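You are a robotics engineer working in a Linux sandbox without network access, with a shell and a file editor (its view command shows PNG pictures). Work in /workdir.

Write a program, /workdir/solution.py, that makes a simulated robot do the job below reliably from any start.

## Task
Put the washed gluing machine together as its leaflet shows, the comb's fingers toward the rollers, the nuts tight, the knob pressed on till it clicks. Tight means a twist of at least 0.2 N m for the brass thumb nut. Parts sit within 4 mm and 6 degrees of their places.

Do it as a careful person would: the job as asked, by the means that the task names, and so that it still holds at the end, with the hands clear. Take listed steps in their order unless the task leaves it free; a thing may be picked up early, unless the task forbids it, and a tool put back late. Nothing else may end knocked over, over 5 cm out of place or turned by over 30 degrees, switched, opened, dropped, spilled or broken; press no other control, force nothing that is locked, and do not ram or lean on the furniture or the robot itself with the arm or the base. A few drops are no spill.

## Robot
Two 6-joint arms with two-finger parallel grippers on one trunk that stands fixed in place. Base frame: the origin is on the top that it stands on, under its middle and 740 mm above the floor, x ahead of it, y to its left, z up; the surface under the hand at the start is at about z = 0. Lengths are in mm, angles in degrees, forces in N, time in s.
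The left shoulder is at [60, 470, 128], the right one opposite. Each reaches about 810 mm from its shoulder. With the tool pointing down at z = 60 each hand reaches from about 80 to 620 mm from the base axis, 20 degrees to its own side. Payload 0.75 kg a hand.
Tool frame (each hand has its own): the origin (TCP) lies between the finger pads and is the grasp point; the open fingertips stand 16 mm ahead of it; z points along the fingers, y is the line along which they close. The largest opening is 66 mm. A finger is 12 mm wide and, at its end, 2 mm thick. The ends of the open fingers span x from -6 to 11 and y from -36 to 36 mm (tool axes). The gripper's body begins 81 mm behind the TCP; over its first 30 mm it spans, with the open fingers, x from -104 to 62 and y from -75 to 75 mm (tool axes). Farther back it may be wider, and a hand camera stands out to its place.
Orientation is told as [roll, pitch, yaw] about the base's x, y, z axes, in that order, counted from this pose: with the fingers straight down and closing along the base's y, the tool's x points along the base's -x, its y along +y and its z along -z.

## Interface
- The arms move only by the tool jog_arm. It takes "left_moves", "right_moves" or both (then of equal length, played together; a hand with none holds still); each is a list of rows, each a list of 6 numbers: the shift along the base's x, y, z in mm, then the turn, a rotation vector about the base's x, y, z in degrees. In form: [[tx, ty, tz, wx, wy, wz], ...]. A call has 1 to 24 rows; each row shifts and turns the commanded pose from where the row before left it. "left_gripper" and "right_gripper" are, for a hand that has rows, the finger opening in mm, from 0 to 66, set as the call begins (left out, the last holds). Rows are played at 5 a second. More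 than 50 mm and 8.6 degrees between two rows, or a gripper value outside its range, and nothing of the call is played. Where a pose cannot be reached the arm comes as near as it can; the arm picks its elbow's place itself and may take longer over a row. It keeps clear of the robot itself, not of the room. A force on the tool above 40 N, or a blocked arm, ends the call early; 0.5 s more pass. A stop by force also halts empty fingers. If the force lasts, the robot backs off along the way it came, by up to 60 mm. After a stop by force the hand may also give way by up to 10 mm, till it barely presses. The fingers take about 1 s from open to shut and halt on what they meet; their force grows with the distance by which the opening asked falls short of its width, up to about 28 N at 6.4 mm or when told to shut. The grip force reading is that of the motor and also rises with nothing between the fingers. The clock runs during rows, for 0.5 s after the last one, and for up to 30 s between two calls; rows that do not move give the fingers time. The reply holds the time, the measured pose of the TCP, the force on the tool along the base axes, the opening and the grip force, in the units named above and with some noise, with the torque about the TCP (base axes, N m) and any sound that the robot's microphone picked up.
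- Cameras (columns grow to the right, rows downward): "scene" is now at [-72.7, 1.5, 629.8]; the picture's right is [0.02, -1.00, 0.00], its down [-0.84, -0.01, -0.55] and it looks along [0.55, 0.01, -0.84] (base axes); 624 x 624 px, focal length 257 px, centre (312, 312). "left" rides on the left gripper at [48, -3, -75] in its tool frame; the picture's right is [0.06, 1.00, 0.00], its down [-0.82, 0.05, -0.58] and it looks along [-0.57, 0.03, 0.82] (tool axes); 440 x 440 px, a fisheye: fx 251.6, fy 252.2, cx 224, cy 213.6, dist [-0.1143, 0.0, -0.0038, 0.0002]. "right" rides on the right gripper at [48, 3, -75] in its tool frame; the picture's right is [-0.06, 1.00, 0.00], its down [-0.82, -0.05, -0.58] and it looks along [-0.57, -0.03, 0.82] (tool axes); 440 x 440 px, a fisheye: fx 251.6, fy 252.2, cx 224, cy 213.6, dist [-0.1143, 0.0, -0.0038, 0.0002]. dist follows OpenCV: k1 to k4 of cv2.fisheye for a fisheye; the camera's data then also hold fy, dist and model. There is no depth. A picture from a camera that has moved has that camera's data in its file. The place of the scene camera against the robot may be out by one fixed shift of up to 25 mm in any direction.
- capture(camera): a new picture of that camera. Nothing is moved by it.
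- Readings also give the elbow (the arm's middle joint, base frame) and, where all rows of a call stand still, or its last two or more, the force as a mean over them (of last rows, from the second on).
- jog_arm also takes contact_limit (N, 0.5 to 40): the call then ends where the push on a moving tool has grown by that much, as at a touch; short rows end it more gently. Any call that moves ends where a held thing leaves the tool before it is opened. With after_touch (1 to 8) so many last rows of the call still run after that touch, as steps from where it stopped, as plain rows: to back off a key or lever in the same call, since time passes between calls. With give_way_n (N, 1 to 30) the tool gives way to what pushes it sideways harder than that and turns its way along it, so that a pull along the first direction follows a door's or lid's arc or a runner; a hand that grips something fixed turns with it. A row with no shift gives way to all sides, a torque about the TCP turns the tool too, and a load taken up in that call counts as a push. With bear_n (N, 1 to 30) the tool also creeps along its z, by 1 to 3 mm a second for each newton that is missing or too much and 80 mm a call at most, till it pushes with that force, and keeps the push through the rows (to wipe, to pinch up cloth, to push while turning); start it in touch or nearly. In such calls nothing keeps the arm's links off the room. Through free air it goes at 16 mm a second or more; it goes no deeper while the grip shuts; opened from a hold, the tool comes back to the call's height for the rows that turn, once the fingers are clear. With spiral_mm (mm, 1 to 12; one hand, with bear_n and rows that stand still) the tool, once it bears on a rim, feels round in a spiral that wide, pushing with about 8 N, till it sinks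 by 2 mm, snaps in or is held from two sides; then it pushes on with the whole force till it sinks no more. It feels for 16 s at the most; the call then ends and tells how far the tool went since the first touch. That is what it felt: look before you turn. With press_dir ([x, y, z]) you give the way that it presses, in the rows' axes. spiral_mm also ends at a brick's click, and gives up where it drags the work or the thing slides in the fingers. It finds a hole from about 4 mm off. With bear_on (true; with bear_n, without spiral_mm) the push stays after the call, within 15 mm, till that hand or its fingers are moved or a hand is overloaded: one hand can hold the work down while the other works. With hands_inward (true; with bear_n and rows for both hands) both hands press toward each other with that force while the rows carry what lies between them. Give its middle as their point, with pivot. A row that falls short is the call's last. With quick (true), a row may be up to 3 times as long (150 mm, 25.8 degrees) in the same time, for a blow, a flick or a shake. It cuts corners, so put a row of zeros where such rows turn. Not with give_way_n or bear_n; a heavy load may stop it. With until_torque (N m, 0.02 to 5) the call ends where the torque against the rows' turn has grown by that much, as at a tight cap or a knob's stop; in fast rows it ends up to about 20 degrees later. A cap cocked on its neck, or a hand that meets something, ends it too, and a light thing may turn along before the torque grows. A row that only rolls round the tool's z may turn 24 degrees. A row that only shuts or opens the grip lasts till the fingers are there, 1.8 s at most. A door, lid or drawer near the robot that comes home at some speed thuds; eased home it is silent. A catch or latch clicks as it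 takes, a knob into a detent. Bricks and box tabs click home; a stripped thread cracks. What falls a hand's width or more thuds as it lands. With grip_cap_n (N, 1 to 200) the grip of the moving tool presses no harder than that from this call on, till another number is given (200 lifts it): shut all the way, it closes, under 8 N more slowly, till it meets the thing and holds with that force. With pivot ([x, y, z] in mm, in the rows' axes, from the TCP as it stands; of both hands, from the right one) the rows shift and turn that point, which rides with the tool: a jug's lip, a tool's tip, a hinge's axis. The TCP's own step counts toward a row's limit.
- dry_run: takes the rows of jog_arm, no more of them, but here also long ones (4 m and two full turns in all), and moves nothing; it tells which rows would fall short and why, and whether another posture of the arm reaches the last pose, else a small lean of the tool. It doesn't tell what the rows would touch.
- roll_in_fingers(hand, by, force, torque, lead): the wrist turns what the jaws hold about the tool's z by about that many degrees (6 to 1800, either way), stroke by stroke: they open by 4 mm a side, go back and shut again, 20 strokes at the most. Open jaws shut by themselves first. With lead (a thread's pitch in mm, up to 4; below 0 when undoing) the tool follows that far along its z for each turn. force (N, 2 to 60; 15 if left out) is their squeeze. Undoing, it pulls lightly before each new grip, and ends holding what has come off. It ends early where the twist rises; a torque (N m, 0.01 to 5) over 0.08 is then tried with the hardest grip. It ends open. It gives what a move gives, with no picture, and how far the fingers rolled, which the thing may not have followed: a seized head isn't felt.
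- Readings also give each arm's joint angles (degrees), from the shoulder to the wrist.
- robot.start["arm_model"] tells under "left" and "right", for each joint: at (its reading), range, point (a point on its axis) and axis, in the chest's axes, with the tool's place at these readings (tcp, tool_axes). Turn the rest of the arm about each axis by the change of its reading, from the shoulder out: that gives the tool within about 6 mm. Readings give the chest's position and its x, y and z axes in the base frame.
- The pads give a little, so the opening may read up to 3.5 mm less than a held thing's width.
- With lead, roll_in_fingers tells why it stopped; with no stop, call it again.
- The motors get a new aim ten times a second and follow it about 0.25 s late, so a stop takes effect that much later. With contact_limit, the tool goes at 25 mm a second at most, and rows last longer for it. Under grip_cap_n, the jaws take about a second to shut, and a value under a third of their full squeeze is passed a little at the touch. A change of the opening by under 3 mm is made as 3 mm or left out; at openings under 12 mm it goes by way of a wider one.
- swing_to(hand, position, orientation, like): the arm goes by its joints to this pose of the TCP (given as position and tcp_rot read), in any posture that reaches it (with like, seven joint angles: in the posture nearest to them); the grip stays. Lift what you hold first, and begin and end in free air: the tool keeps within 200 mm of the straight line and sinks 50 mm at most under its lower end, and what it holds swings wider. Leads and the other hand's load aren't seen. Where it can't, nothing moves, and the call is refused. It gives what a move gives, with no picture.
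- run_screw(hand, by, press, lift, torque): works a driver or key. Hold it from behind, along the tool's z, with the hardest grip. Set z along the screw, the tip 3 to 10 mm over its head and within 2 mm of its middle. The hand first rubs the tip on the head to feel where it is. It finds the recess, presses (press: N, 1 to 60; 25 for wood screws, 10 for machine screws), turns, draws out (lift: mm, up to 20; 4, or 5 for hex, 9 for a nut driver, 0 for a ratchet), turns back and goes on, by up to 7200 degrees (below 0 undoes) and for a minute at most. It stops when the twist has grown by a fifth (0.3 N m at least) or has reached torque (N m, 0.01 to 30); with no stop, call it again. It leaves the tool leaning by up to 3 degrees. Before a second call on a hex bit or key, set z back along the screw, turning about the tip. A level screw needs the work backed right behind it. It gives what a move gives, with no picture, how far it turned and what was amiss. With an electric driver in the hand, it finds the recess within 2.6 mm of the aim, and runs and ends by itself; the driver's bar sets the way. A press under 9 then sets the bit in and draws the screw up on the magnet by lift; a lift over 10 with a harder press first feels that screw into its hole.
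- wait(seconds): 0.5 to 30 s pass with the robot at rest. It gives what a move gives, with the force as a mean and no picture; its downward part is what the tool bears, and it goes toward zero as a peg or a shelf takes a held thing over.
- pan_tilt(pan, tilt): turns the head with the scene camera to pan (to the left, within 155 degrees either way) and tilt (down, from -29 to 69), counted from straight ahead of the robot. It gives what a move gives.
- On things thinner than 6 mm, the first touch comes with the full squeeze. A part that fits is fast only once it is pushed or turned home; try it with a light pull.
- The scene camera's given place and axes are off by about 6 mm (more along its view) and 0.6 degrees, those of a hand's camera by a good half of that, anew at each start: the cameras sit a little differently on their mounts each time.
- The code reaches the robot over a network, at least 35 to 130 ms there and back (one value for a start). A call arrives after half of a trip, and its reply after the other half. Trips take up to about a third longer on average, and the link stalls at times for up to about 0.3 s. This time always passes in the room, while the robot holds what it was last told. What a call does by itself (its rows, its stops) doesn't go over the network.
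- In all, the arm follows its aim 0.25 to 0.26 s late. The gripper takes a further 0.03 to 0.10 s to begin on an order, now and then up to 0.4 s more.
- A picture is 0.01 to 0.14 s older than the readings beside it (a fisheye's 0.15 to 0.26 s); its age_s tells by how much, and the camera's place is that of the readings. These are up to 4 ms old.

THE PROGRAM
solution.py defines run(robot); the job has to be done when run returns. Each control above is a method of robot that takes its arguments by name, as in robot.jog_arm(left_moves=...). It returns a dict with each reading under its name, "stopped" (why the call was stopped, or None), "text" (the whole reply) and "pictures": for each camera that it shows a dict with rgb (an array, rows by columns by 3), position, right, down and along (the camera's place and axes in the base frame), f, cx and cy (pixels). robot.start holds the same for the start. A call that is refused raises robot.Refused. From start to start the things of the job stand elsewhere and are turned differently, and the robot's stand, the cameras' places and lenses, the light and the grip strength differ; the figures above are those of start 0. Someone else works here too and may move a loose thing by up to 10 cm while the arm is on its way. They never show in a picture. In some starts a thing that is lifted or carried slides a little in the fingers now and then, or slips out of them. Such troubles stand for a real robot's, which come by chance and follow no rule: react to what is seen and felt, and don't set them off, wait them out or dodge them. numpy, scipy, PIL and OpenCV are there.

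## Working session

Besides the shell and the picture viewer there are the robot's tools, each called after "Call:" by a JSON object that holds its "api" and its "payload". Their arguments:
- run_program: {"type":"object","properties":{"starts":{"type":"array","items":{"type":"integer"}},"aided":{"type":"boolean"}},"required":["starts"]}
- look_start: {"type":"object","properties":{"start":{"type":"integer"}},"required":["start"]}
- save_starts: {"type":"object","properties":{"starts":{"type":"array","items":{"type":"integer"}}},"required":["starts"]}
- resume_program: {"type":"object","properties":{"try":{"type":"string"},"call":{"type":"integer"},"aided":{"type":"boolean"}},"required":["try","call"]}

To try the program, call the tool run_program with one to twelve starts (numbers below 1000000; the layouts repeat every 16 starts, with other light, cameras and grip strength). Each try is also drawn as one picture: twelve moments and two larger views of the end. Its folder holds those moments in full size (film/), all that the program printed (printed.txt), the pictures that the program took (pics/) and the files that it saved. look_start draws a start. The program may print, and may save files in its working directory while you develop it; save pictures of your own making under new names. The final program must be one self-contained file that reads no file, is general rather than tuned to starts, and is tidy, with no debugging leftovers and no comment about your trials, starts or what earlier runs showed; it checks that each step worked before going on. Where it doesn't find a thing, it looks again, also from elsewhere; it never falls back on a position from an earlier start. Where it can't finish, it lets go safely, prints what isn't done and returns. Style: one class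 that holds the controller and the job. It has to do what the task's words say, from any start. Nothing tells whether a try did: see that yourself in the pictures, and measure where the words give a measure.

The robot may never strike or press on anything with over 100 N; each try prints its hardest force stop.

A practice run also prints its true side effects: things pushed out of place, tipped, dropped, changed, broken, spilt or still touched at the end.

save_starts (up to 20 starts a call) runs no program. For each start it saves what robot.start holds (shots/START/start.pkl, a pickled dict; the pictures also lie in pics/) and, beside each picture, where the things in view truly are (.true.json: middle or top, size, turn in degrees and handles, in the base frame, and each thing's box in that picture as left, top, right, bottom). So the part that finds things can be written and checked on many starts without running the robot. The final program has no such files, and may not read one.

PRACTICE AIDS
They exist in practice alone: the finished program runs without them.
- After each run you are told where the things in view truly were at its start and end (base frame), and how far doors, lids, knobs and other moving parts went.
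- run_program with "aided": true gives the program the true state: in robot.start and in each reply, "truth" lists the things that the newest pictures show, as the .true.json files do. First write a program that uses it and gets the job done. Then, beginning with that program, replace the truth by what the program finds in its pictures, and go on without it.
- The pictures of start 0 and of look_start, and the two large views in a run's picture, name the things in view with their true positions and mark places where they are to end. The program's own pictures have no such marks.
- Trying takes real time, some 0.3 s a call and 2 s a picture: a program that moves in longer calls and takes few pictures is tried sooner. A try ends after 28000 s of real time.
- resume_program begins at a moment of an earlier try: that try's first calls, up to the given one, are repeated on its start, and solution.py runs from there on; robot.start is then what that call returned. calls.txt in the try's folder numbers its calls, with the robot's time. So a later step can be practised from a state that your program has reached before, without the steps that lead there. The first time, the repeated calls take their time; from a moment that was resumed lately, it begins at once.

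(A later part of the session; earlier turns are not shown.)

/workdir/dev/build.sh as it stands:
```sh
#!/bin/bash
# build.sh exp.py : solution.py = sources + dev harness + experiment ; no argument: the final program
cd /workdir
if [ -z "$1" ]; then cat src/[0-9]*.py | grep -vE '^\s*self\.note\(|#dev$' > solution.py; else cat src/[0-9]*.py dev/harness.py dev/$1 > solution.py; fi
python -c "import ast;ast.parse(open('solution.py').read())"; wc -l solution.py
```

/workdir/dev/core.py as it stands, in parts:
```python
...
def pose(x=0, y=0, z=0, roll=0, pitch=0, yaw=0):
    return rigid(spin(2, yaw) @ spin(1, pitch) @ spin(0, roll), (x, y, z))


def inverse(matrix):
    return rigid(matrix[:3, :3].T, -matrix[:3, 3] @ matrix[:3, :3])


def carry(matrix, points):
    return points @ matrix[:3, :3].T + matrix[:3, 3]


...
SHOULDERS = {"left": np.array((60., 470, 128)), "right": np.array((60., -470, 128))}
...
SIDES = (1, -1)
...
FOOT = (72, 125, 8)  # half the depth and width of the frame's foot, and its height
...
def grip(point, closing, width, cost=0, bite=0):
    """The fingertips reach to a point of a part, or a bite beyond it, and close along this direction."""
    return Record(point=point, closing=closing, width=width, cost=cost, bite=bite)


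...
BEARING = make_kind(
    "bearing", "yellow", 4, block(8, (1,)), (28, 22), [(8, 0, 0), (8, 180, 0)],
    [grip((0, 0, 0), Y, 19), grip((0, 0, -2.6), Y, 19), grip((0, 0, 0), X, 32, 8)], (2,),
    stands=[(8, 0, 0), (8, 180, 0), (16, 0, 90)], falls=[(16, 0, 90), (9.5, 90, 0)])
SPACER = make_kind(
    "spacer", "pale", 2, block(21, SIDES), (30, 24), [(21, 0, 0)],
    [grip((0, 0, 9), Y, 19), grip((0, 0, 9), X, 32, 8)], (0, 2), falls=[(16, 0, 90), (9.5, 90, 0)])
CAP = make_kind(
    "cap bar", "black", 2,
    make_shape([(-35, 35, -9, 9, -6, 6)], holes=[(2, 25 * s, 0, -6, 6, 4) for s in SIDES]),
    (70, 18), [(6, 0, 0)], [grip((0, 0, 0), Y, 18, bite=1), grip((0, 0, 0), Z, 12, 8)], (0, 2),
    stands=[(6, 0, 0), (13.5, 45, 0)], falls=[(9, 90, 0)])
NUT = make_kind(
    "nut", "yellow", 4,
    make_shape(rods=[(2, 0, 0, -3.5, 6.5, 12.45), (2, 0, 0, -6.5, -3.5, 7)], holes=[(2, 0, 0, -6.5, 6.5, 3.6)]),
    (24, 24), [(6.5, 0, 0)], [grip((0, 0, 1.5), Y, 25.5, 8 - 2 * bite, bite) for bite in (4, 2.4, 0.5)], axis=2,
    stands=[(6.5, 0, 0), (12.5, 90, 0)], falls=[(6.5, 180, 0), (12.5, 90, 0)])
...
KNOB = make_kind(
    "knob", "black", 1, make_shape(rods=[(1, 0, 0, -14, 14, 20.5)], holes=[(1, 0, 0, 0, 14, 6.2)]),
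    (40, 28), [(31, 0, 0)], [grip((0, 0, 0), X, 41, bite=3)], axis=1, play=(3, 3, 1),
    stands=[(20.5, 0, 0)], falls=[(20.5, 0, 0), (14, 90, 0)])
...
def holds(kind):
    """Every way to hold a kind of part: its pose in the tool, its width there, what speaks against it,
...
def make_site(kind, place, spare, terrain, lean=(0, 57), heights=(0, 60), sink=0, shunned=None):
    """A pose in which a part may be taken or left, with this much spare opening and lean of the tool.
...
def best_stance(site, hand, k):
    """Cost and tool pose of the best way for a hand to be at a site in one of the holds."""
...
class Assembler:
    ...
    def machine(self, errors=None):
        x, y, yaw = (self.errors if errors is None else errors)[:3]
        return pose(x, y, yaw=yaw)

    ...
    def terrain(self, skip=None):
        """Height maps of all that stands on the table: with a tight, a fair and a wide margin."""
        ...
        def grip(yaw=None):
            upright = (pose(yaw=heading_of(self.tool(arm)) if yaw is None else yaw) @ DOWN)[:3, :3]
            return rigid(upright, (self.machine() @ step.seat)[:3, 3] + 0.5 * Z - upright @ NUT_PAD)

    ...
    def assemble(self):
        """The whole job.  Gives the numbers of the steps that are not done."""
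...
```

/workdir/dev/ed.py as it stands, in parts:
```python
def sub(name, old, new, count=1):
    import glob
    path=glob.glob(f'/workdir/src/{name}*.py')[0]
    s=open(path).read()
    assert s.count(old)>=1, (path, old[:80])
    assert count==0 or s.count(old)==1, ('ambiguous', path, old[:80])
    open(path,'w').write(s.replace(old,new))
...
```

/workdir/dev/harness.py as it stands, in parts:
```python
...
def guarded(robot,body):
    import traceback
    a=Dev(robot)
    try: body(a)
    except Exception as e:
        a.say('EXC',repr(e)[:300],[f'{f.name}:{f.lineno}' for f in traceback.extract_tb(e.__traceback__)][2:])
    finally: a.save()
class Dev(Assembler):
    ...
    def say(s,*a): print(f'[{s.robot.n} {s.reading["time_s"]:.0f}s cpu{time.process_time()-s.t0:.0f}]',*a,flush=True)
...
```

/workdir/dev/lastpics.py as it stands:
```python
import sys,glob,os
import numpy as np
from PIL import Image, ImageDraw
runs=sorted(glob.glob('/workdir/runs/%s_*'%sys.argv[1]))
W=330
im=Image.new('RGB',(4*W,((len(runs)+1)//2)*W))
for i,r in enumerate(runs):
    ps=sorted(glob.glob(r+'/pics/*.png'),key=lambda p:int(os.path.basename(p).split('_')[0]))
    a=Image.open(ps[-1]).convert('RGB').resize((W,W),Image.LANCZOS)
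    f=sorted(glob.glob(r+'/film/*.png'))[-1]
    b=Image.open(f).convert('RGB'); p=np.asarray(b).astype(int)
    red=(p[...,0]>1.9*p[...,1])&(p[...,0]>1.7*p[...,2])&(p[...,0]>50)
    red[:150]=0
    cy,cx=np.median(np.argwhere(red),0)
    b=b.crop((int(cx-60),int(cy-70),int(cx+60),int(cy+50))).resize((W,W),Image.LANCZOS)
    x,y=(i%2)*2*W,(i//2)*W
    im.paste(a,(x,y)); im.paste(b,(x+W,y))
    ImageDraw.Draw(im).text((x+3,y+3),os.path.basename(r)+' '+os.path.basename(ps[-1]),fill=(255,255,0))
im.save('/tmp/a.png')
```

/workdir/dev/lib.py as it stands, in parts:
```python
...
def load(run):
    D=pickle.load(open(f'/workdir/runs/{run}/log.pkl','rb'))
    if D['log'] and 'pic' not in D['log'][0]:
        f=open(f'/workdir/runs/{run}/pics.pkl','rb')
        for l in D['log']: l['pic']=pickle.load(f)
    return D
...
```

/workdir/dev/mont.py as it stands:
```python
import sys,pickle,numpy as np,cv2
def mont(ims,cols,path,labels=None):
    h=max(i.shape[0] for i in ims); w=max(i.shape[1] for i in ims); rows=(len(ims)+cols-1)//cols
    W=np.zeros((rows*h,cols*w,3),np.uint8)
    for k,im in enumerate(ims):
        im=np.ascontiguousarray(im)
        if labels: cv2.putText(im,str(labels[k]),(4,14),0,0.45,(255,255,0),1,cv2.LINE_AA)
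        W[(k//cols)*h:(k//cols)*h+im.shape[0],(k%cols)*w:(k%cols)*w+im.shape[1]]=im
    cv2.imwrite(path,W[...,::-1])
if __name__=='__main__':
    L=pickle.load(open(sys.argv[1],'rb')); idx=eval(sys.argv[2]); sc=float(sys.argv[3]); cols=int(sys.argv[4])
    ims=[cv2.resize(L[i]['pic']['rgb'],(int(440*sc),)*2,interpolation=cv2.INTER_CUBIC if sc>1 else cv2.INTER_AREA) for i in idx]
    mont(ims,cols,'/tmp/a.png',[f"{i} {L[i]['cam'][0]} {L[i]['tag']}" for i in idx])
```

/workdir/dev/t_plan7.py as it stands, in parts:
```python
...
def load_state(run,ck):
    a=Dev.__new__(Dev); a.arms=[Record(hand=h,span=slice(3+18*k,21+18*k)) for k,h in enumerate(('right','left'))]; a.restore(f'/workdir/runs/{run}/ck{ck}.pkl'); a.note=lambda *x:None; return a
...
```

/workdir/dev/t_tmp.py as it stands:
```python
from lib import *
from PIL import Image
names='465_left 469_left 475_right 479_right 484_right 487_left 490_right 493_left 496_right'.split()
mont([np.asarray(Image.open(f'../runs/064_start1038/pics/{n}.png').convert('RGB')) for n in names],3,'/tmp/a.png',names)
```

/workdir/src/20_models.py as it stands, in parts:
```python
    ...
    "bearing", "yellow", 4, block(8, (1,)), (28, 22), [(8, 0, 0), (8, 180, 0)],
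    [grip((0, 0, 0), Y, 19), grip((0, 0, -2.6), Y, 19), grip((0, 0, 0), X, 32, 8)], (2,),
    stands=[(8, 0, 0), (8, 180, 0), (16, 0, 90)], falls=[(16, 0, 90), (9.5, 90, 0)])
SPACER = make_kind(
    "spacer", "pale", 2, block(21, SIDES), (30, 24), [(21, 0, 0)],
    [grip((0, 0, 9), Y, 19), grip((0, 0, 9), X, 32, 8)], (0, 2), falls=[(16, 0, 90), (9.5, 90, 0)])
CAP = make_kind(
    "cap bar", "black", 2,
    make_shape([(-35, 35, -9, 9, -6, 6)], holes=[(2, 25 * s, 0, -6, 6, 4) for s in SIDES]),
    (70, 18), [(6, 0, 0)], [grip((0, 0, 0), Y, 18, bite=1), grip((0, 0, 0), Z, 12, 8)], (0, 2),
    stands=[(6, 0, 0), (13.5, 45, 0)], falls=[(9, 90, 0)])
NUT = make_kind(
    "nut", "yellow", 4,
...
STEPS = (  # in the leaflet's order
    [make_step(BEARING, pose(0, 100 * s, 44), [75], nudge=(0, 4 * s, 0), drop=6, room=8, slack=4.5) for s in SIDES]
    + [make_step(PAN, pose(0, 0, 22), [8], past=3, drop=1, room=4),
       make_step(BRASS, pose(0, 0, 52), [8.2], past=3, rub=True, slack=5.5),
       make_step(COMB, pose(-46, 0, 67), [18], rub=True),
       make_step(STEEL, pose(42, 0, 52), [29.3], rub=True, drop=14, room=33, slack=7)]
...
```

View /tmp/a.png

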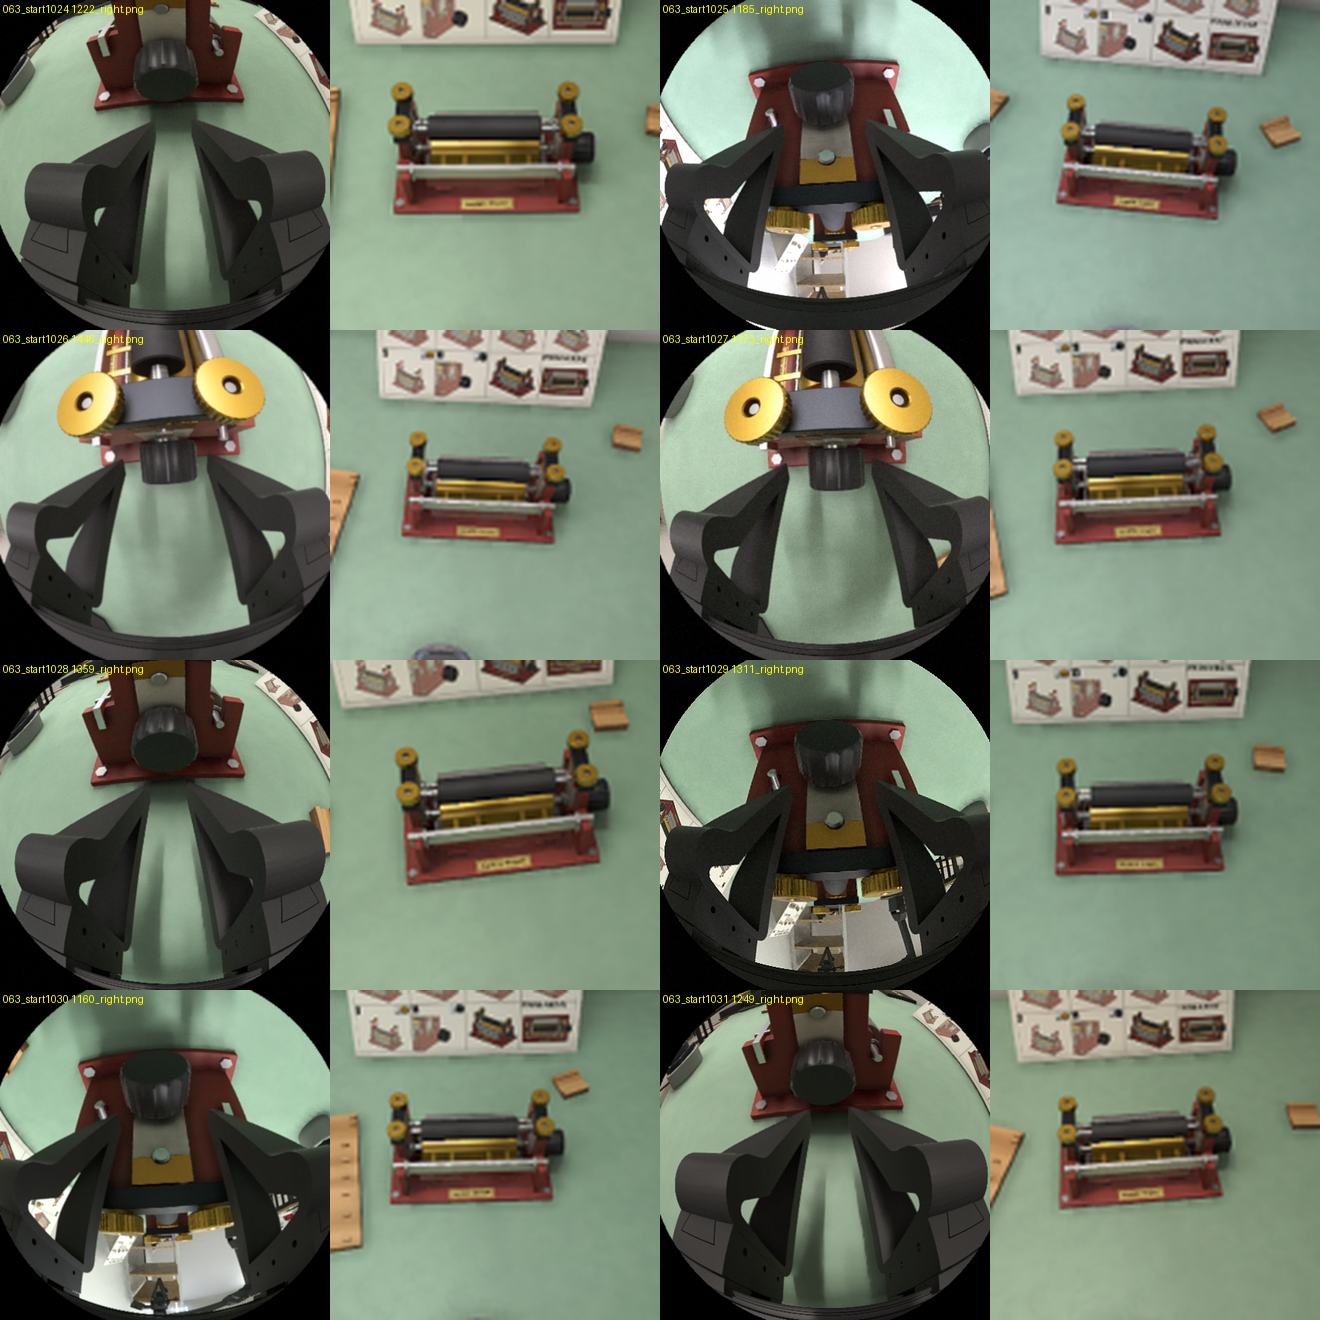

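```bash
cd /workdir/dev; sed -i 's/np.asarray/np.array/' t_tmp.py; python t_tmp.py
```

```text
(no output)
```

View /tmp/a.png

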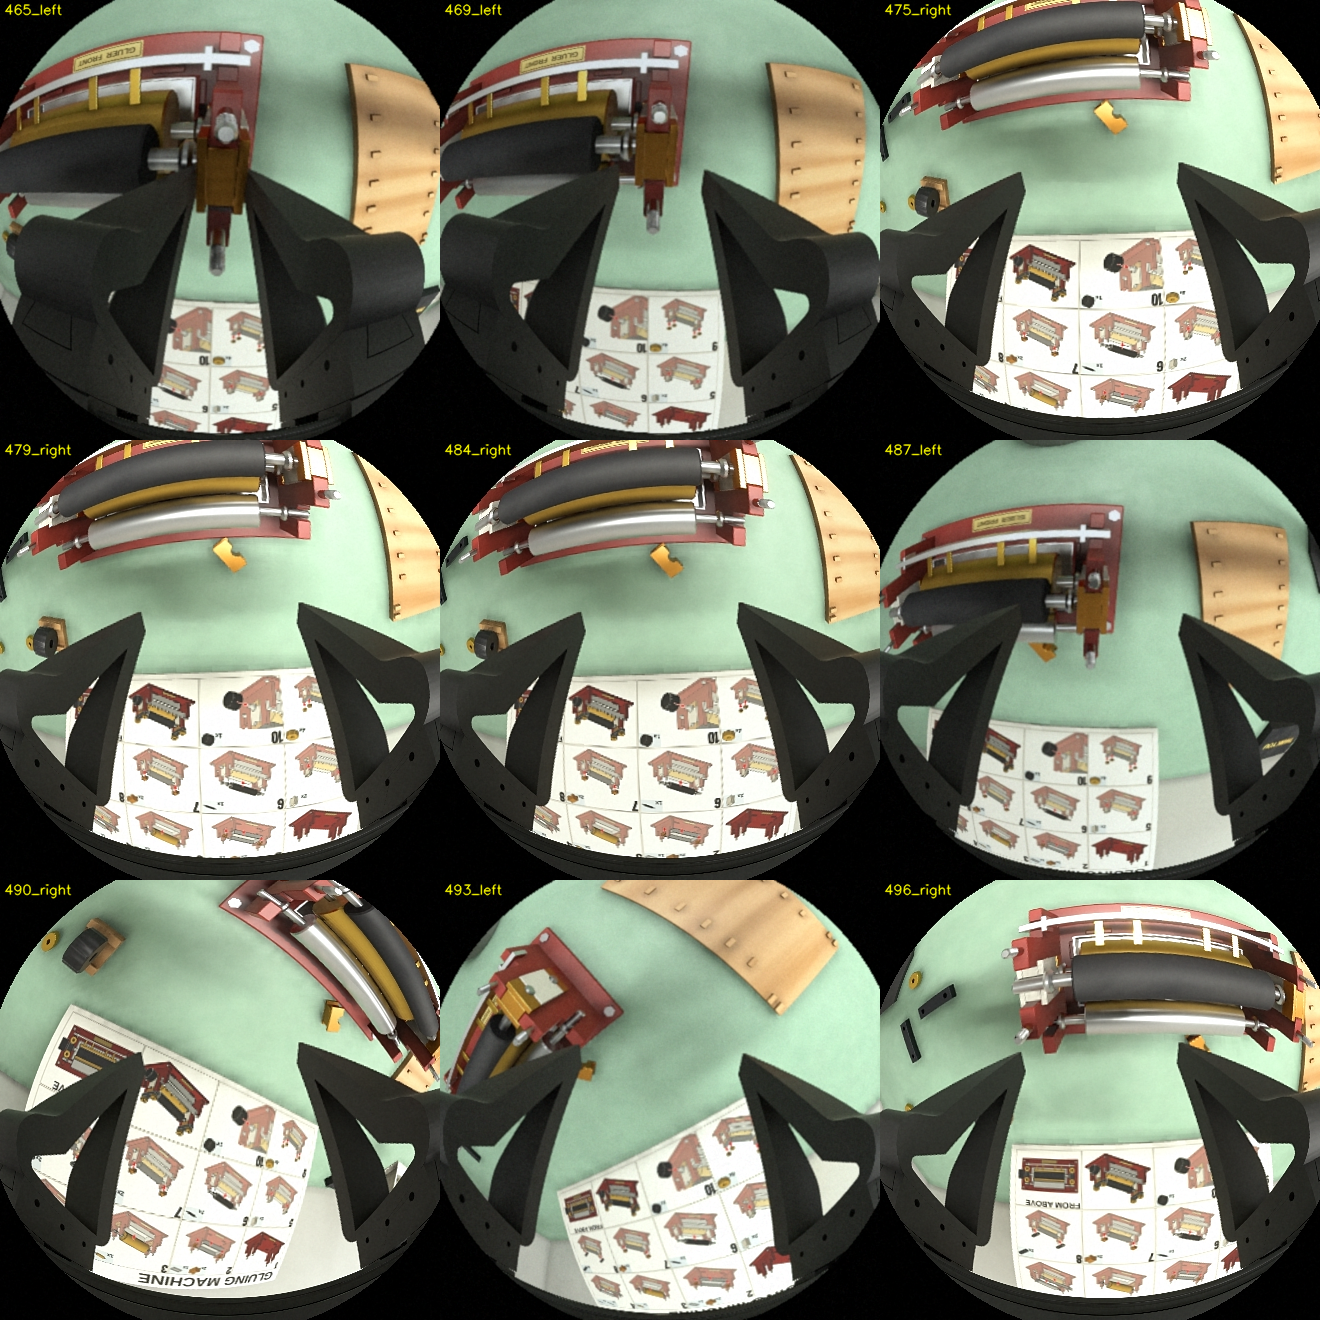

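```bash
cd /workdir/dev; cat > t_cover.py <<'E'
from t_plan7 import *
a=load_state(sys.argv[1],10); a.loose=[]; a.tried=[]
T=a.terrain(); M=a.machine()
extra={'bearing':[grip((10*s,0,0),Z,16,12) for s in SIDES],'spacer':[grip((9*s,0,0),Z,42,12) for s in SIDES]+[grip((0,0,0),X,32,12)],
       'cap bar':[grip((22,0,0),Y,18,12,1),grip((22,0,0),Z,12,12)],'nut':[],'knob':[grip((0,0,12),Y,28,12)]}
rng=np.random.default_rng(1)
for kind in (BEARING,SPACER,CAP,NUT,KNOB):
    n0=len(holds(kind)); kind.grips=kind.grips+extra[kind.name]; kind.holds=None; n1=len(holds(kind))
    for rest in (kind.rests if kind is not KNOB else [])+kind.falls:
        res=[]; t0=time.time()
        while len(res)<24:
            p=rng.uniform((-125,-180),(125,180)); place=M@pose(*p,yaw=rng.uniform(0,360))@rest
            pts=carry(inverse(M)@place,kind.cloud)
            d=(np.abs(pts[:,:2])-FOOT[:2]).max(1).min()
            if not 0<d<25: continue
            site=make_site(kind,place,6,T)
            def ok(ks): return any(best_stance(site,h,k)[0]<np.inf for k in sorted(ks,key=lambda k:site.bounds[k]) if site.bounds[k]<np.inf for h in SHOULDERS)
            old=ok(range(n0)); res.append((d,old,old or ok(range(n0,n1)),*p))
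        r=np.array(res,float)
        print(kind.name,n0,n1,'rest z',rest[2,3],'old %.2f new %.2f'%tuple(r[:,1:3].mean(0)),'fails',[tuple(int(v) for v in x[[0,3,4]]) for x in r if not x[2]],'%.0fs'%(time.time()-t0),flush=True)
E
(python t_cover.py 055_start270 > /tmp/c1.txt &) ; ls -d ../runs/055_*; python t_cover.py $(basename $(ls -d ../runs/055_* | head -1)); sleep 20; echo; cat /tmp/c1.txt
```

```text
../runs/055_start257
../runs/055_start258
../runs/055_start259
../runs/055_start260
../runs/055_start262
../runs/055_start264
../runs/055_start266
../runs/055_start270
../runs/055_start300
bearing 240 400 rest z 8.0 old 1.00 new 1.00 fails [] 0s
bearing 240 400 rest z 8.0 old 1.00 new 1.00 fails [] 0s
bearing 240 400 rest z 16.0 old 0.88 new 1.00 fails [] 0s
bearing 240 400 rest z 9.5 old 0.96 new 1.00 fails [] 0s
spacer 160 400 rest z 21.0 old 1.00 new 1.00 fails [] 0s
spacer 160 400 rest z 16.0 old 1.00 new 1.00 fails [] 0s
spacer 160 400 rest z 9.5 old 0.92 new 1.00 fails [] 0s
cap bar 160 320 rest z 6.0 old 0.92 new 0.96 fails [(13, -7, 149)] 0s
cap bar 160 320 rest z 9.0 old 0.92 new 1.00 fails [] 0s
nut 240 240 rest z 6.5 old 1.00 new 1.00 fails [] 1s
nut 240 240 rest z 6.5 old 1.00 new 1.00 fails [] 2s
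nut 240 240 rest z 12.5 old 1.00 new 1.00 fails [] 0s
knob 80 160 rest z 20.5 old 1.00 new 1.00 fails [] 0s
knob 80 160 rest z 14.0 old 1.00 new 1.00 fails [] 1s

bearing 240 400 rest z 8.0 old 0.83 new 0.83 fails [(20, -109, 50), (0, -88, 115), (8, -98, 47), (6, -96, -12)] 1s
bearing 240 400 rest z 8.0 old 1.00 new 1.00 fails [] 0s
bearing 240 400 rest z 16.0 old 0.71 new 0.92 fails [(14, -99, 8), (7, -91, -6)] 1s
bearing 240 400 rest z 9.5 old 0.83 new 0.88 fails [(10, -98, 84), (4, -92, 62), (3, -90, -13)] 1s
spacer 160 400 rest z 21.0 old 0.96 new 0.96 fails [(17, -108, 65)] 1s
spacer 160 400 rest z 16.0 old 0.83 new 0.83 fails [(13, -107, 49), (7, -102, -38), (13, -108, 35), (16, -110, 3)] 2s
spacer 160 400 rest z 9.5 old 0.92 new 1.00 fails [] 0s
cap bar 160 320 rest z 6.0 old 0.75 new 0.79 fails [(6, -114, 113), (13, -7, 149), (18, -118, 19), (16, -115, 60), (11, -118, -8)] 1s
cap bar 160 320 rest z 9.0 old 0.79 new 0.96 fails [(9, -95, 70)] 1s
nut 240 240 rest z 6.5 old 0.88 new 0.88 fails [(1, -85, 17), (23, -108, 25), (4, -88, 9)] 5s
nut 240 240 rest z 6.5 old 0.88 new 0.88 fails [(10, -95, 51), (22, -106, 91), (0, -85, 44)] 5s
nut 240 240 rest z 12.5 old 0.83 new 0.83 fails [(22, -104, -13), (11, -96, 6), (2, -87, 44), (20, -106, 79)] 3s
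knob 80 160 rest z 20.5 old 0.88 new 0.92 fails [(20, -117, 21), (15, -112, 75)] 2s
knob 80 160 rest z 14.0 old 0.75 new 0.75 fails [(21, -113, 101), (19, -111, 43), (10, -102, 3), (4, -97, 78), (17, -110, 85), (16, -108, 80)] 3s
```

```bash
cd /workdir/dev; python lastpics.py 064; cat > t_tmp.py <<'E'
from lib import *
from PIL import Image
import json,os
ps=sorted(glob.glob('../runs/064_start1039/pics/*.json'),key=lambda p:int(os.path.basename(p).split('_')[0]))
print(len(ps))
print(' '.join('%s%s(%d,%d,%d)'%(os.path.basename(p).split('_')[0],os.path.basename(p).split('_')[1][0],*json.load(open(p))['position']) for p in ps if 'right' in p))
E
python t_tmp.py
```

```text
251
000r(242,-201,344) 004r(225,-93,319) 007r(252,-194,278) 010r(254,-98,250) 012r(178,-252,239) 055r(186,-449,285) 058r(451,-472,270) 061r(1,-211,277) 064r(367,-179,275) 067r(510,-389,281) 070r(151,-174,288) 072r(267,-448,283) 075r(299,-141,275) 077r(437,-330,234) 080r(300,-84,281) 082r(353,-468,154) 087r(343,-461,119) 089r(343,-462,117) 093r(334,-459,154) 098r(291,53,238) 100r(294,44,223) 105r(291,46,207) 107r(292,45,146) 112r(292,47,171) 116r(368,-218,149) 121r(368,-212,114) 126r(365,-213,144) 128r(275,-141,247) 130r(275,-142,218) 134r(274,-141,198) 137r(275,-141,139) 142r(274,-145,170) 145r(408,-70,142) 150r(411,-64,108) 152r(409,-66,110) 156r(408,-64,108) 161r(411,-60,128) 163r(261,-104,231) 165r(260,-108,119) 173r(263,-106,98) 178r(262,-105,97) 184r(264,-102,99) 192r(262,-102,98) 198r(264,-101,100) 200r(264,-101,99) 205r(206,-40,199) 304r(491,-393,141) 308r(491,-388,134) 312r(490,-388,144) 315r(138,26,146) 322r(136,22,121) 354r(468,-274,162) 357r(472,-279,133) 362r(469,-280,164) 365r(256,-141,251) 367r(255,-142,236) 371r(256,-142,224) 377r(255,-141,223) 383r(255,-142,224) 389r(255,-141,223) 394r(254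,-143,218) 396r(255,-143,167) 401r(254,-146,197) 434r(248,-335,148) 437r(254,-332,114) 441r(252,-334,149) 444r(137,24,130) 450r(137,23,116) 479r(275,-246,147) 483r(283,-245,112) 487r(281,-245,147) 489r(256,-139,239) 492r(255,-143,214) 496r(255,-144,198) 498r(255,-145,188) 502r(257,-146,219) 536r(153,-344,147) 539r(155,-339,109) 543r(154,-343,146) 545r(257,-135,236) 547r(258,-141,231) 551r(258,-142,216) 553r(258,-142,203) 555r(258,-142,201) 559r(258,-141,231) 684r(218,-517,144) 688r(221,-517,109) 692r(218,-517,147) 695r(130,-44,121) 701r(134,-50,116) 865r(253,-400,142) 870r(257,-398,109) 872r(255,-399,108) 876r(253,-402,146) 878r(290,-174,243) 880r(291,-172,234) 884r(292,-172,223) 890r(373,-123,226) 900r(369,-130,228) 911r(371,-130,229) 921r(370,-130,227) 931r(370,-129,228) 941r(370,-130,229) 951r(369,-130,229) 974r(369,-126,230) 992r(524,-275,137) 996r(522,-278,103) 1001r(524,-279,132) 1004r(246,-186,249) 1006r(249,-181,235) 1010r(249,-181,221) 1016r(321,-122,226) 1028r(243,-182,267) 1031r(317,-124,231) 1043r(314,-124,229) 1053r(313,-124,229) 1063r(313,-124,229) 1074r(313,-125,229) 1085r(314,-124,229) 1098r(314,-120,229) 1114r(238,-178,267) 1117r(319,-122,229) 1138r(239,-178,268) 1141r(320,-125,228) 1163r(316,-126,229) 1180r(287,-176,265) 1183r(372,-128,229) 1200r(241,-181,265) 1203r(319,-123,230) 1226r(316,-127,228) 1251r(239,-178,267) 1254r(321,-124,229) 1268r(402,-289,148) 1271r(466,-249,166) 1275r(462,-242,138) 1279r(461,-236,140) 1283r(462,-228,171) 1285r(306,-211,150) 1287r(306,-200,145) 1292r(309,-171,142) 1296r(308,-170,178) 1298r(301,-275,127) 1313r(285,-129,238) 1314r(285,-129,238) 1317r(295,-276,125)
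```

View /tmp/a.png

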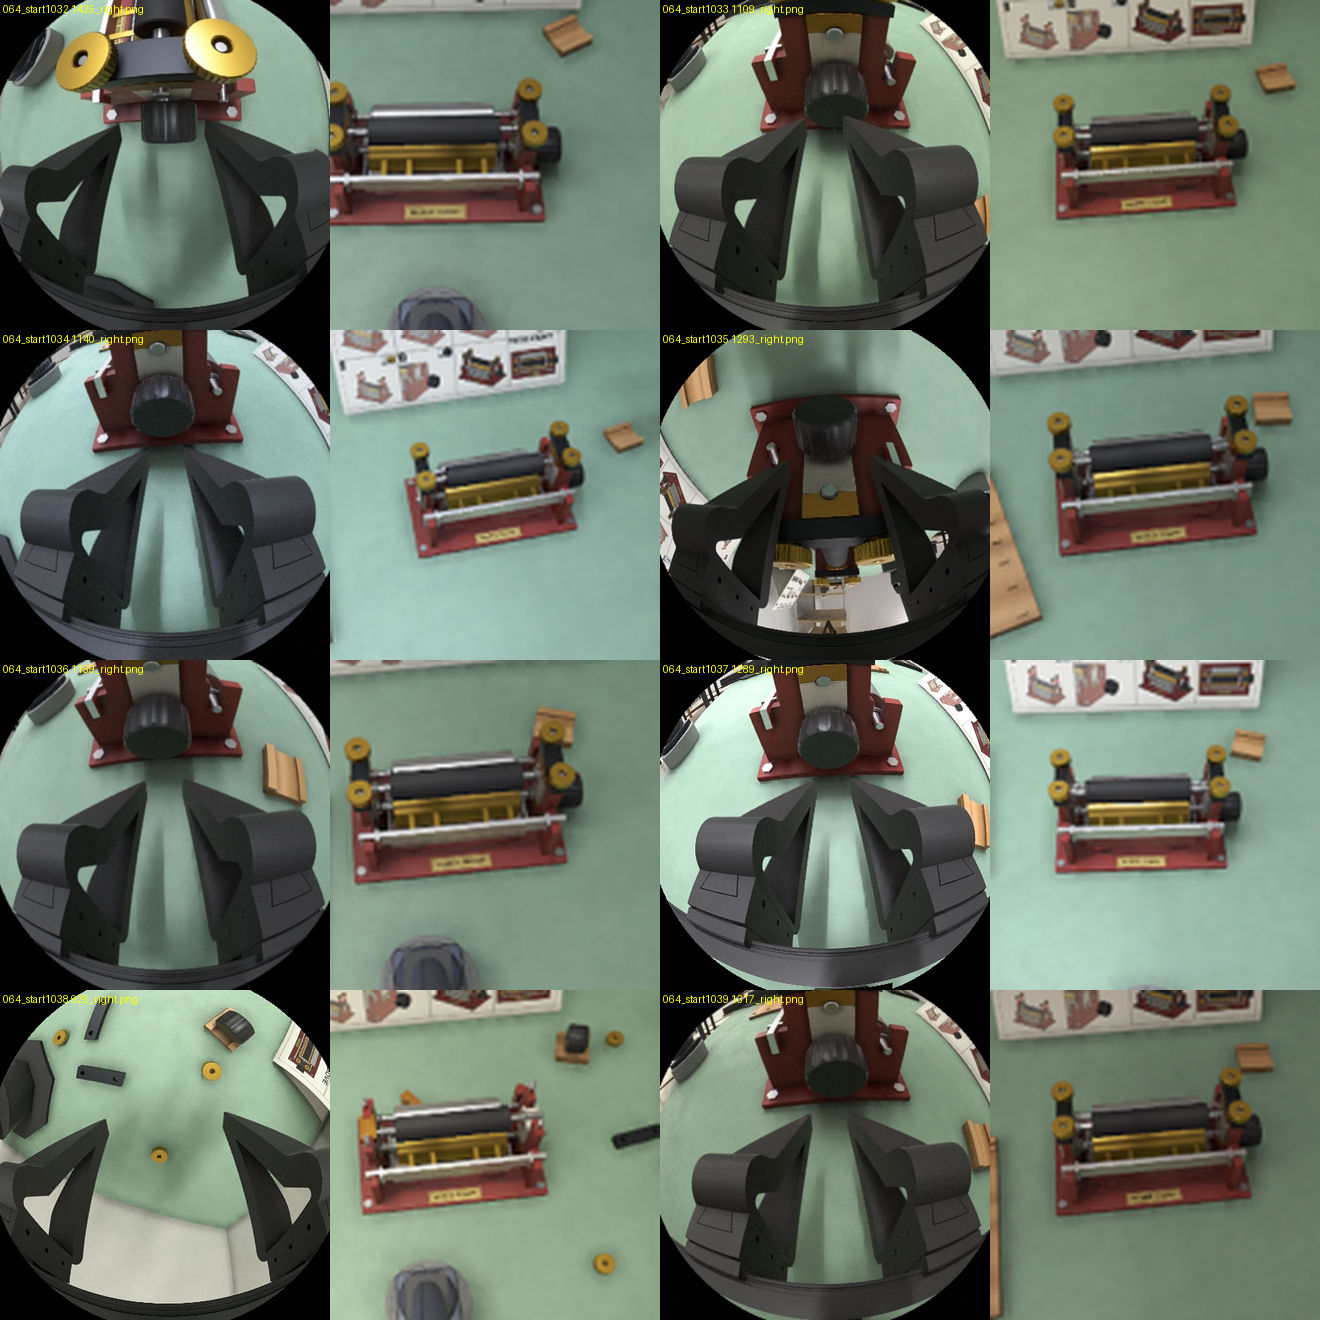

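```bash
cd /workdir/dev; cat ed.py; python - <<'E'
from ed import *
sub('20','''    [grip((0, 0, 0), Y, 19), grip((0, 0, -2.6), Y, 19), grip((0, 0, 0), X, 32, 8)], (2,),
''','''    [grip((0, 0, 0), Y, 19), grip((0, 0, -2.6), Y, 19), grip((0, 0, 0), X, 32, 8), grip((9, 0, 0), Z, 16, 50, 2)], (2,),
''')
sub('20','''    [grip((0, 0, 9), Y, 19), grip((0, 0, 9), X, 32, 8)], (0, 2), falls=[(16, 0, 90), (9.5, 90, 0)])
''','''    [grip((0, 0, 9), Y, 19), grip((0, 0, 9), X, 32, 8), grip((9, 0, 0), Z, 42, 50, 2)], (0, 2),
    falls=[(16, 0, 90), (9.5, 90, 0)])
''')
sub('20','''    (70, 18), [(6, 0, 0)], [grip((0, 0, 0), Y, 18, bite=1), grip((0, 0, 0), Z, 12, 8)], (0, 2),
''','''    (70, 18), [(6, 0, 0)],
    [grip((0, 0, 0), Y, 18, bite=1), grip((0, 0, 0), Z, 12, 8), grip((15, 0, 0), Z, 12, 50)], (0, 2),
''')
E
cat > e_res2.py <<'E'
def body(a):
    first,last=map(int,open('/workdir/dev/resume.txt').read().split()[:2])
    a.robot.start['pictures']['scene']=a.robot.capture(camera='scene')['pictures']['scene']
    a.fitted=list(STEPS[:first]); a.first=first; a.last_step=last; a.fallen={STEPS[first].kind.name}
    undone=a.assemble()
    a.say('undone',undone,'wall',int(time.time()-a.w0))
def run(robot): guarded(robot,body)
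E
echo "10 12" > resume.txt; ./build.sh e_res2.py; tail -3 ../runs/064_start1038/calls.txt; grep -n "grip((9\|grip((15" ../src/20_models.py | awk '{print length($0)": "$0}'
```

```text
def sub(name, old, new, count=1):
    import glob
    path=glob.glob(f'/workdir/src/{name}*.py')[0]
    s=open(path).read()
    assert s.count(old)>=1, (path, old[:80])
    assert count==0 or s.count(old)==1, ('ambiguous', path, old[:80])
    open(path,'w').write(s.replace(old,new))
def cut(name, start, end, new):
    """replace from the line holding start up to (not including) the line holding end"""
    import glob
    path=glob.glob(f'/workdir/src/{name}*.py')[0]
    s=open(path).read()
    a=s.index(start); b=s.index(end,a+1) if end else len(s)
    open(path,'w').write(s[:a]+new+s[b:])
2302 solution.py
859 2762.6 s jog_arm
860 2763.4 s jog_arm
861 2767.0 s jog_arm
123: 63:    [grip((0, 0, 0), Y, 19), grip((0, 0, -2.6), Y, 19), grip((0, 0, 0), X, 32, 8), grip((9, 0, 0), Z, 16, 50, 2)], (2,),
98: 67:    [grip((0, 0, 9), Y, 19), grip((0, 0, 9), X, 32, 8), grip((9, 0, 0), Z, 42, 50, 2)], (0, 2),
104: 73:    [grip((0, 0, 0), Y, 18, bite=1), grip((0, 0, 0), Z, 12, 8), grip((15, 0, 0), Z, 12, 50)], (0, 2),
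```

Call:
{"api": "resume_program", "payload": {"try": "064_start1038", "call": 861}}

```text
start 1038: the program ran to its end; ended at 3200 s after 165 calls; force stops 0; side effects: none; picture: runs/065_start1038/film.png
truly, at the start (base frame, mm): glue pan middle [362.0, -109.0, 14.0], turned 103.0 degrees; bronze half bearing middle [101.0, -326.0, 8.0], turned -40.0 degrees; white spacer block middle [268.0, -544.0, 21.0], turned -92.0 degrees; bronze half bearing middle [21.0, -292.0, 8.0], turned -89.0 degrees; black cap bar middle [199.0, -318.0, 6.0], turned 10.0 degrees; bronze half bearing middle [514.0, -420.0, 8.0], turned -150.0 degrees; white spacer block middle [203.0, -236.0, 21.0], turned 41.0 degrees; bronze half bearing middle [235.0, -446.0, 8.0], turned -85.0 degrees; black cap bar middle [240.0, -397.0, 6.0], turned -82.0 degrees; brass glue roller middle [145.0, 218.0, 38.0], turned -164.0 degrees; rubber feed roller middle [210.0, 245.0, 28.0], turned -164.0 degrees; steel metering roller middle [267.0, 262.0, 27.0], turned -164.0 degrees; pick-off comb middle [403.0, 299.0, 19.0], turned 6.0 degrees; brass thumb nut middle [28.0, -224.0, 7.0], turned 136.0 degrees; brass thumb nut middle [367.0, -480.0, 7.0], turned -18.0 degrees; brass thumb nut middle [150.0, -357.0, 7.0], turned -89.0 degrees
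truly, at the end (base frame, mm): glue pan middle [201.0, -49.0, 22.0], turned 90.0 degrees; bronze half bearing middle [200.0, -150.0, 44.0], turned 90.0 degrees; black cap bar middle [199.0, -318.0, 6.0], turned 10.0 degrees; white spacer block middle [200.0, -150.0, 73.0], turned -90.0 degrees; bronze half bearing middle [200.0, -150.0, 102.0], turned 90.0 degrees; black cap bar middle [200.0, 50.0, 117.0], turned 90.0 degrees; brass glue roller middle [199.0, -58.0, 52.0], turned -180.0 degrees; rubber feed roller middle [200.0, -51.0, 94.0], turned -180.0 degrees; steel metering roller middle [242.0, -51.0, 52.0], turned 180.0 degrees; pick-off comb middle [163.0, -51.0, 67.0], turned -90.0 degrees; brass thumb nut middle [28.0, -224.0, 7.0], turned 136.0 degrees; brass thumb nut middle [367.0, -480.0, 7.0], turned -18.0 degrees; brass thumb nut middle [150.0, -357.0, 7.0], turned -89.0 degrees; brass thumb nut middle [368.0, -330.0, 7.0], turned 31.0 degrees; black winding knob middle [358.0, -261.0, 31.0], turned -15.0 degrees; knob cradle middle [360.0, -261.0, 8.0], turned -105.0 degrees
[49 2924s cpu75] bras:0 rubb:0 stee:0 pan:0 comb:0 spac:0 bear:1 [201.00 -49.00]
[165 3200s cpu261] undone [] wall 551
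```

```bash
cd /workdir/dev; cut -c1-200 ../runs/065_start1038/notes.txt | head -50; cat > t_tmp.py <<'E'
from lib import *
D=load('065_start1038')
ls=[(i,l) for i,l in enumerate(D['log']) if l['tag']=='bearing']
print(len(ls))
sel=[x for x in ls if x[1]['held']][:11]+ls[-1:]
mont([np.array(l['pic']['rgb'])[60:330,60:390].copy() for i,l in sel],4,'/tmp/a.png',[i for i,l in sel])
E
python t_tmp.py
```

```text
[4 2768s L-1] FRAME 0.74 436.41
[49 2924s L20] CENSUS bea(290,-4,1.4) cap(240,-398,1.6) cap(199,-318,1.4) kno(359,-261,1.6) nut(28,-223,1.7) nut(150,-357,1.7) nut(369,-330,1.8) nut(368,-480,1.7)
[49 2924s L20] ===== 10 bearing
[49 2924s L20] PLAN bearing left 54.16 False [289.72  -3.61   8.95] tool z [-0.25 -0.18 -0.95] x [ 0.77  0.56 -0.31]
[53 2966s L21] scan [array([-0.05, -0.17,  0.14, -0.02,  0.30,  0.79])]
[53 2966s L21] refit 0.71 [-0.08 -0.07 -0.12 -0.07  0.09  0.01]
[55 2972s L21] line_up 1 [ 0.17 -0.20 -0.54] [-0.27 -0.29  0.10]
[56 2972s L22] refit 0.69 [ 0.07  0.27  0.41  0.04 -0.26  0.25]
[58 2974s L22] miss [-1.55  0.99  0.26  0.36 -0.24  0.04]
[59 2975s L22] gap 15.3 31.1
[61 2977s L23] hold 0.68 98 [-1.34  0.16 -0.59 -0.43 -0.03  0.16] frame 0.81 225
[64 2984s L24] hold 0.71 99 [ 0.18  0.18 -0.49 -0.32 -0.03 -0.09] frame 0.75 207
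[66 2988s L24] set [ 0.49 -0.89 -0.02 -0.48 -0.22 -0.14] [-2.1, 1.1, 8.9]
[70 2993s L25] PLAN bearing left 45.28 False [239.21 119.83  10.75] tool z [-0.53 -0.28 -0.80] x [-0.71 -0.38  0.60]
[72 3019s L26] scan [array([-0.68, -1.05, -3.21,  0.45, -1.56,  1.60])]
[72 3019s L26] refit 0.75 [-0.11 -0.06 -0.37  0.00 -0.07  0.14]
[74 3024s L26] line_up 1 [-0.35 -0.81 -0.15] [-0.16 -0.24  0.42]
[75 3024s L27] refit 0.77 [ 0.50  0.26 -0.03 -0.04 -0.02 -0.20]
[76 3026s L27] miss [ 0.02  0.55 -0.02 -0.25  0.06 -0.04]
[77 3027s L27] gap 31.3 31.2
[79 3029s L28] hold 0.82 81 [ 0.41  0.39 -0.78 -0.17  5.03  0.42] frame 0.78 331
[82 3038s L29] hold 0.72 80 [ 0.85  0.18 -0.96 -0.21  0.02  0.16] frame 0.65 185
[84 3042s L29] set [-2.10  1.24  0.88  0.22 -0.34 -1.11] [-2.4, 2.3, 0.5]
[88 3046s L30] PLAN bearing right 2.68 True [317.57   2.66   8.70] tool z [ 0.00 -0.01 -1.00] x [-1.00  0.03 -0.00]
[93 3067s L31] scan [array([-0.04, -0.12, -1.30,  0.36, -0.14,  0.20])]
[93 3067s L31] refit 0.72 [ 0.08 -0.01 -0.24 -0.01 -0.10  0.02]
[97 3077s L31] line_up 3 [ 0.72  0.16 -0.09] [0.13 0.02 0.41]
[98 3077s L32] refit 0.7 [-0.01  0.02 -0.11  0.15 -0.11 -0.18]
[99 3078s L32] miss [ 0.09 -0.15 -0.21  0.21  0.17  0.29]
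[100 3079s L32] gap 18.4 30.7
[102 3082s L33] hold 0.72 134 [-0.24 -0.04 -1.37 -0.07  0.35  0.01] frame 0.89 305
[104 3088s L34] hold 0.68 123 [-0.14 -0.04  0.60  0.08 -0.96  0.03] frame 0.81 395
[106 3090s L35] hold 0.68 129 [ 0.19  0.13 -0.25 -0.01 -0.12 -0.30] frame 0.82 292
[107 3093s L35] line_up 1 [-0.35 -0.35  0.49] [-0.39  0.27 -0.33]
[109 3094s L36] hold 0.68 120 [-0.06 -0.01  0.02 -0.05 -1.49 -0.28] frame 0.76 300
[109 3094s L36] PECK False [0.00 0.00 0.00] [ 0.04 -0.42 10.41  0.47 -1.71  0.50] short -6.03 [1.7, 1.4, 2.1]
[111 3095s L37] hold 0.71 110 [ 0.26  0.05 -0.34 -0.37  1.62  0.42] frame 0.76 302
[111 3095s L37] LOW [-0.21 -0.02  0.18  0.71 -0.09  0.08] short 0.32 [0.8, -1.4, 10.2]
[115 3100s L38] CHECK [ 0.26 -0.13  1.10  0.78  0.50 -0.19] 1.37
[115 3100s L38] DONE 11 call 115 wall 459
[115 3100s L38] ===== 11 cap bar
[115 3100s L38] PLAN cap bar right 15.2 False [ 240.49 -398.02    5.71] tool z [ 0.00 -0.01 -1.00] x [-0.99 -0.14 -0.00]
[117 3115s L39] scan [array([0.07, 1.23, 0.56, 0.31, 0.56, 0.17])]
[117 3115s L39] refit 0.77 [-0.04 -0.01  0.19 -0.09  0.36  0.01]
[120 3122s L39] line_up 2 [ 0.94 -0.05 -0.49] [-0.05  0.00 -0.32]
[121 3122s L40] refit 0.79 [ 0.39  0.25 -0.25  0.12  0.01  0.07]
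[122 3124s L40] miss [ 0.85 -0.42  0.90  0.10 -0.01 -0.11]
[123 3125s L40] gap 17.3 31.3
[125 3127s L41] hold 0.83 138 [ 0.04 -0.05 -0.78 -0.14 -0.68  0.11] frame 0.86 22
[128 3134s L42] hold 0.78 138 [ 0.11 -0.06 -0.03 -0.07 -0.29 -0.02] frame 0.70 83
18
```

View /tmp/a.png

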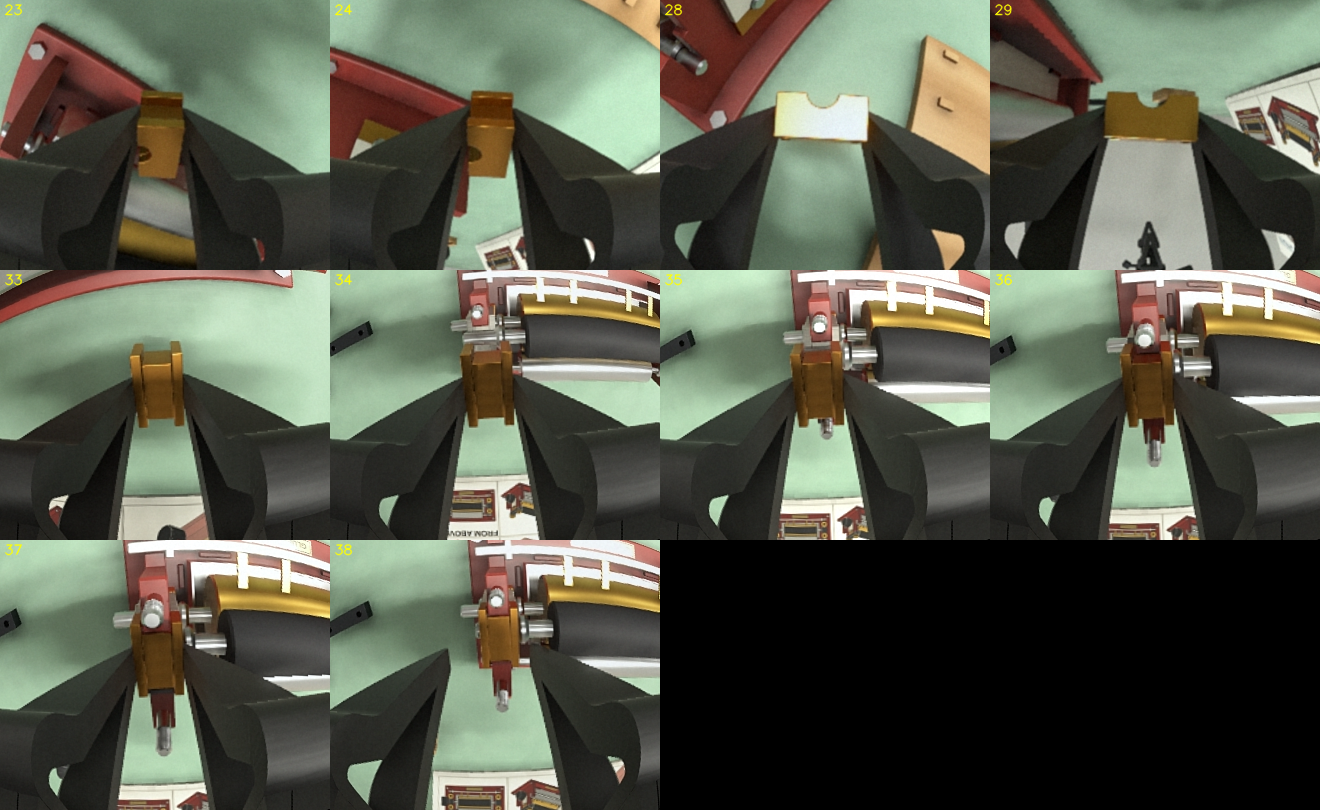

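```bash
cd /workdir/dev; python - <<'E'
from ed import *
sub('20',''' grip((9, 0, 0), Z, 16, 50, 2)], (2,),
    stands=''',''' grip((9, 0, 0), Z, 16, 50, 2)],
    (2,), stands=''')
E
cd /workdir
dev/build.sh; awk 'length>120' solution.py | wc -l; diff solution_final_ctx15.py solution.py; cp solution.py solution_final_ctx15b.py; md5sum solution.py; df -h /workdir | tail -1
```

```text
2172 solution.py
0
347,348c347,348
<     [grip((0, 0, 0), Y, 19), grip((0, 0, -2.6), Y, 19), grip((0, 0, 0), X, 32, 8)], (2,),
<     stands=[(8, 0, 0), (8, 180, 0), (16, 0, 90)], falls=[(16, 0, 90), (9.5, 90, 0)])
---
>     [grip((0, 0, 0), Y, 19), grip((0, 0, -2.6), Y, 19), grip((0, 0, 0), X, 32, 8), grip((9, 0, 0), Z, 16, 50, 2)],
>     (2,), stands=[(8, 0, 0), (8, 180, 0), (16, 0, 90)], falls=[(16, 0, 90), (9.5, 90, 0)])
351c351,352
<     [grip((0, 0, 9), Y, 19), grip((0, 0, 9), X, 32, 8)], (0, 2), falls=[(16, 0, 90), (9.5, 90, 0)])
---
>     [grip((0, 0, 9), Y, 19), grip((0, 0, 9), X, 32, 8), grip((9, 0, 0), Z, 42, 50, 2)], (0, 2),
>     falls=[(16, 0, 90), (9.5, 90, 0)])
355c356,357
<     (70, 18), [(6, 0, 0)], [grip((0, 0, 0), Y, 18, bite=1), grip((0, 0, 0), Z, 12, 8)], (0, 2),
---
>     (70, 18), [(6, 0, 0)],
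>     [grip((0, 0, 0), Y, 18, bite=1), grip((0, 0, 0), Z, 12, 8), grip((15, 0, 0), Z, 12, 50)], (0, 2),
ddd70f6211e3e2b7eeaa24297a7114d5  solution.py
/dev/vda        252G   21G   61G  26% /
```

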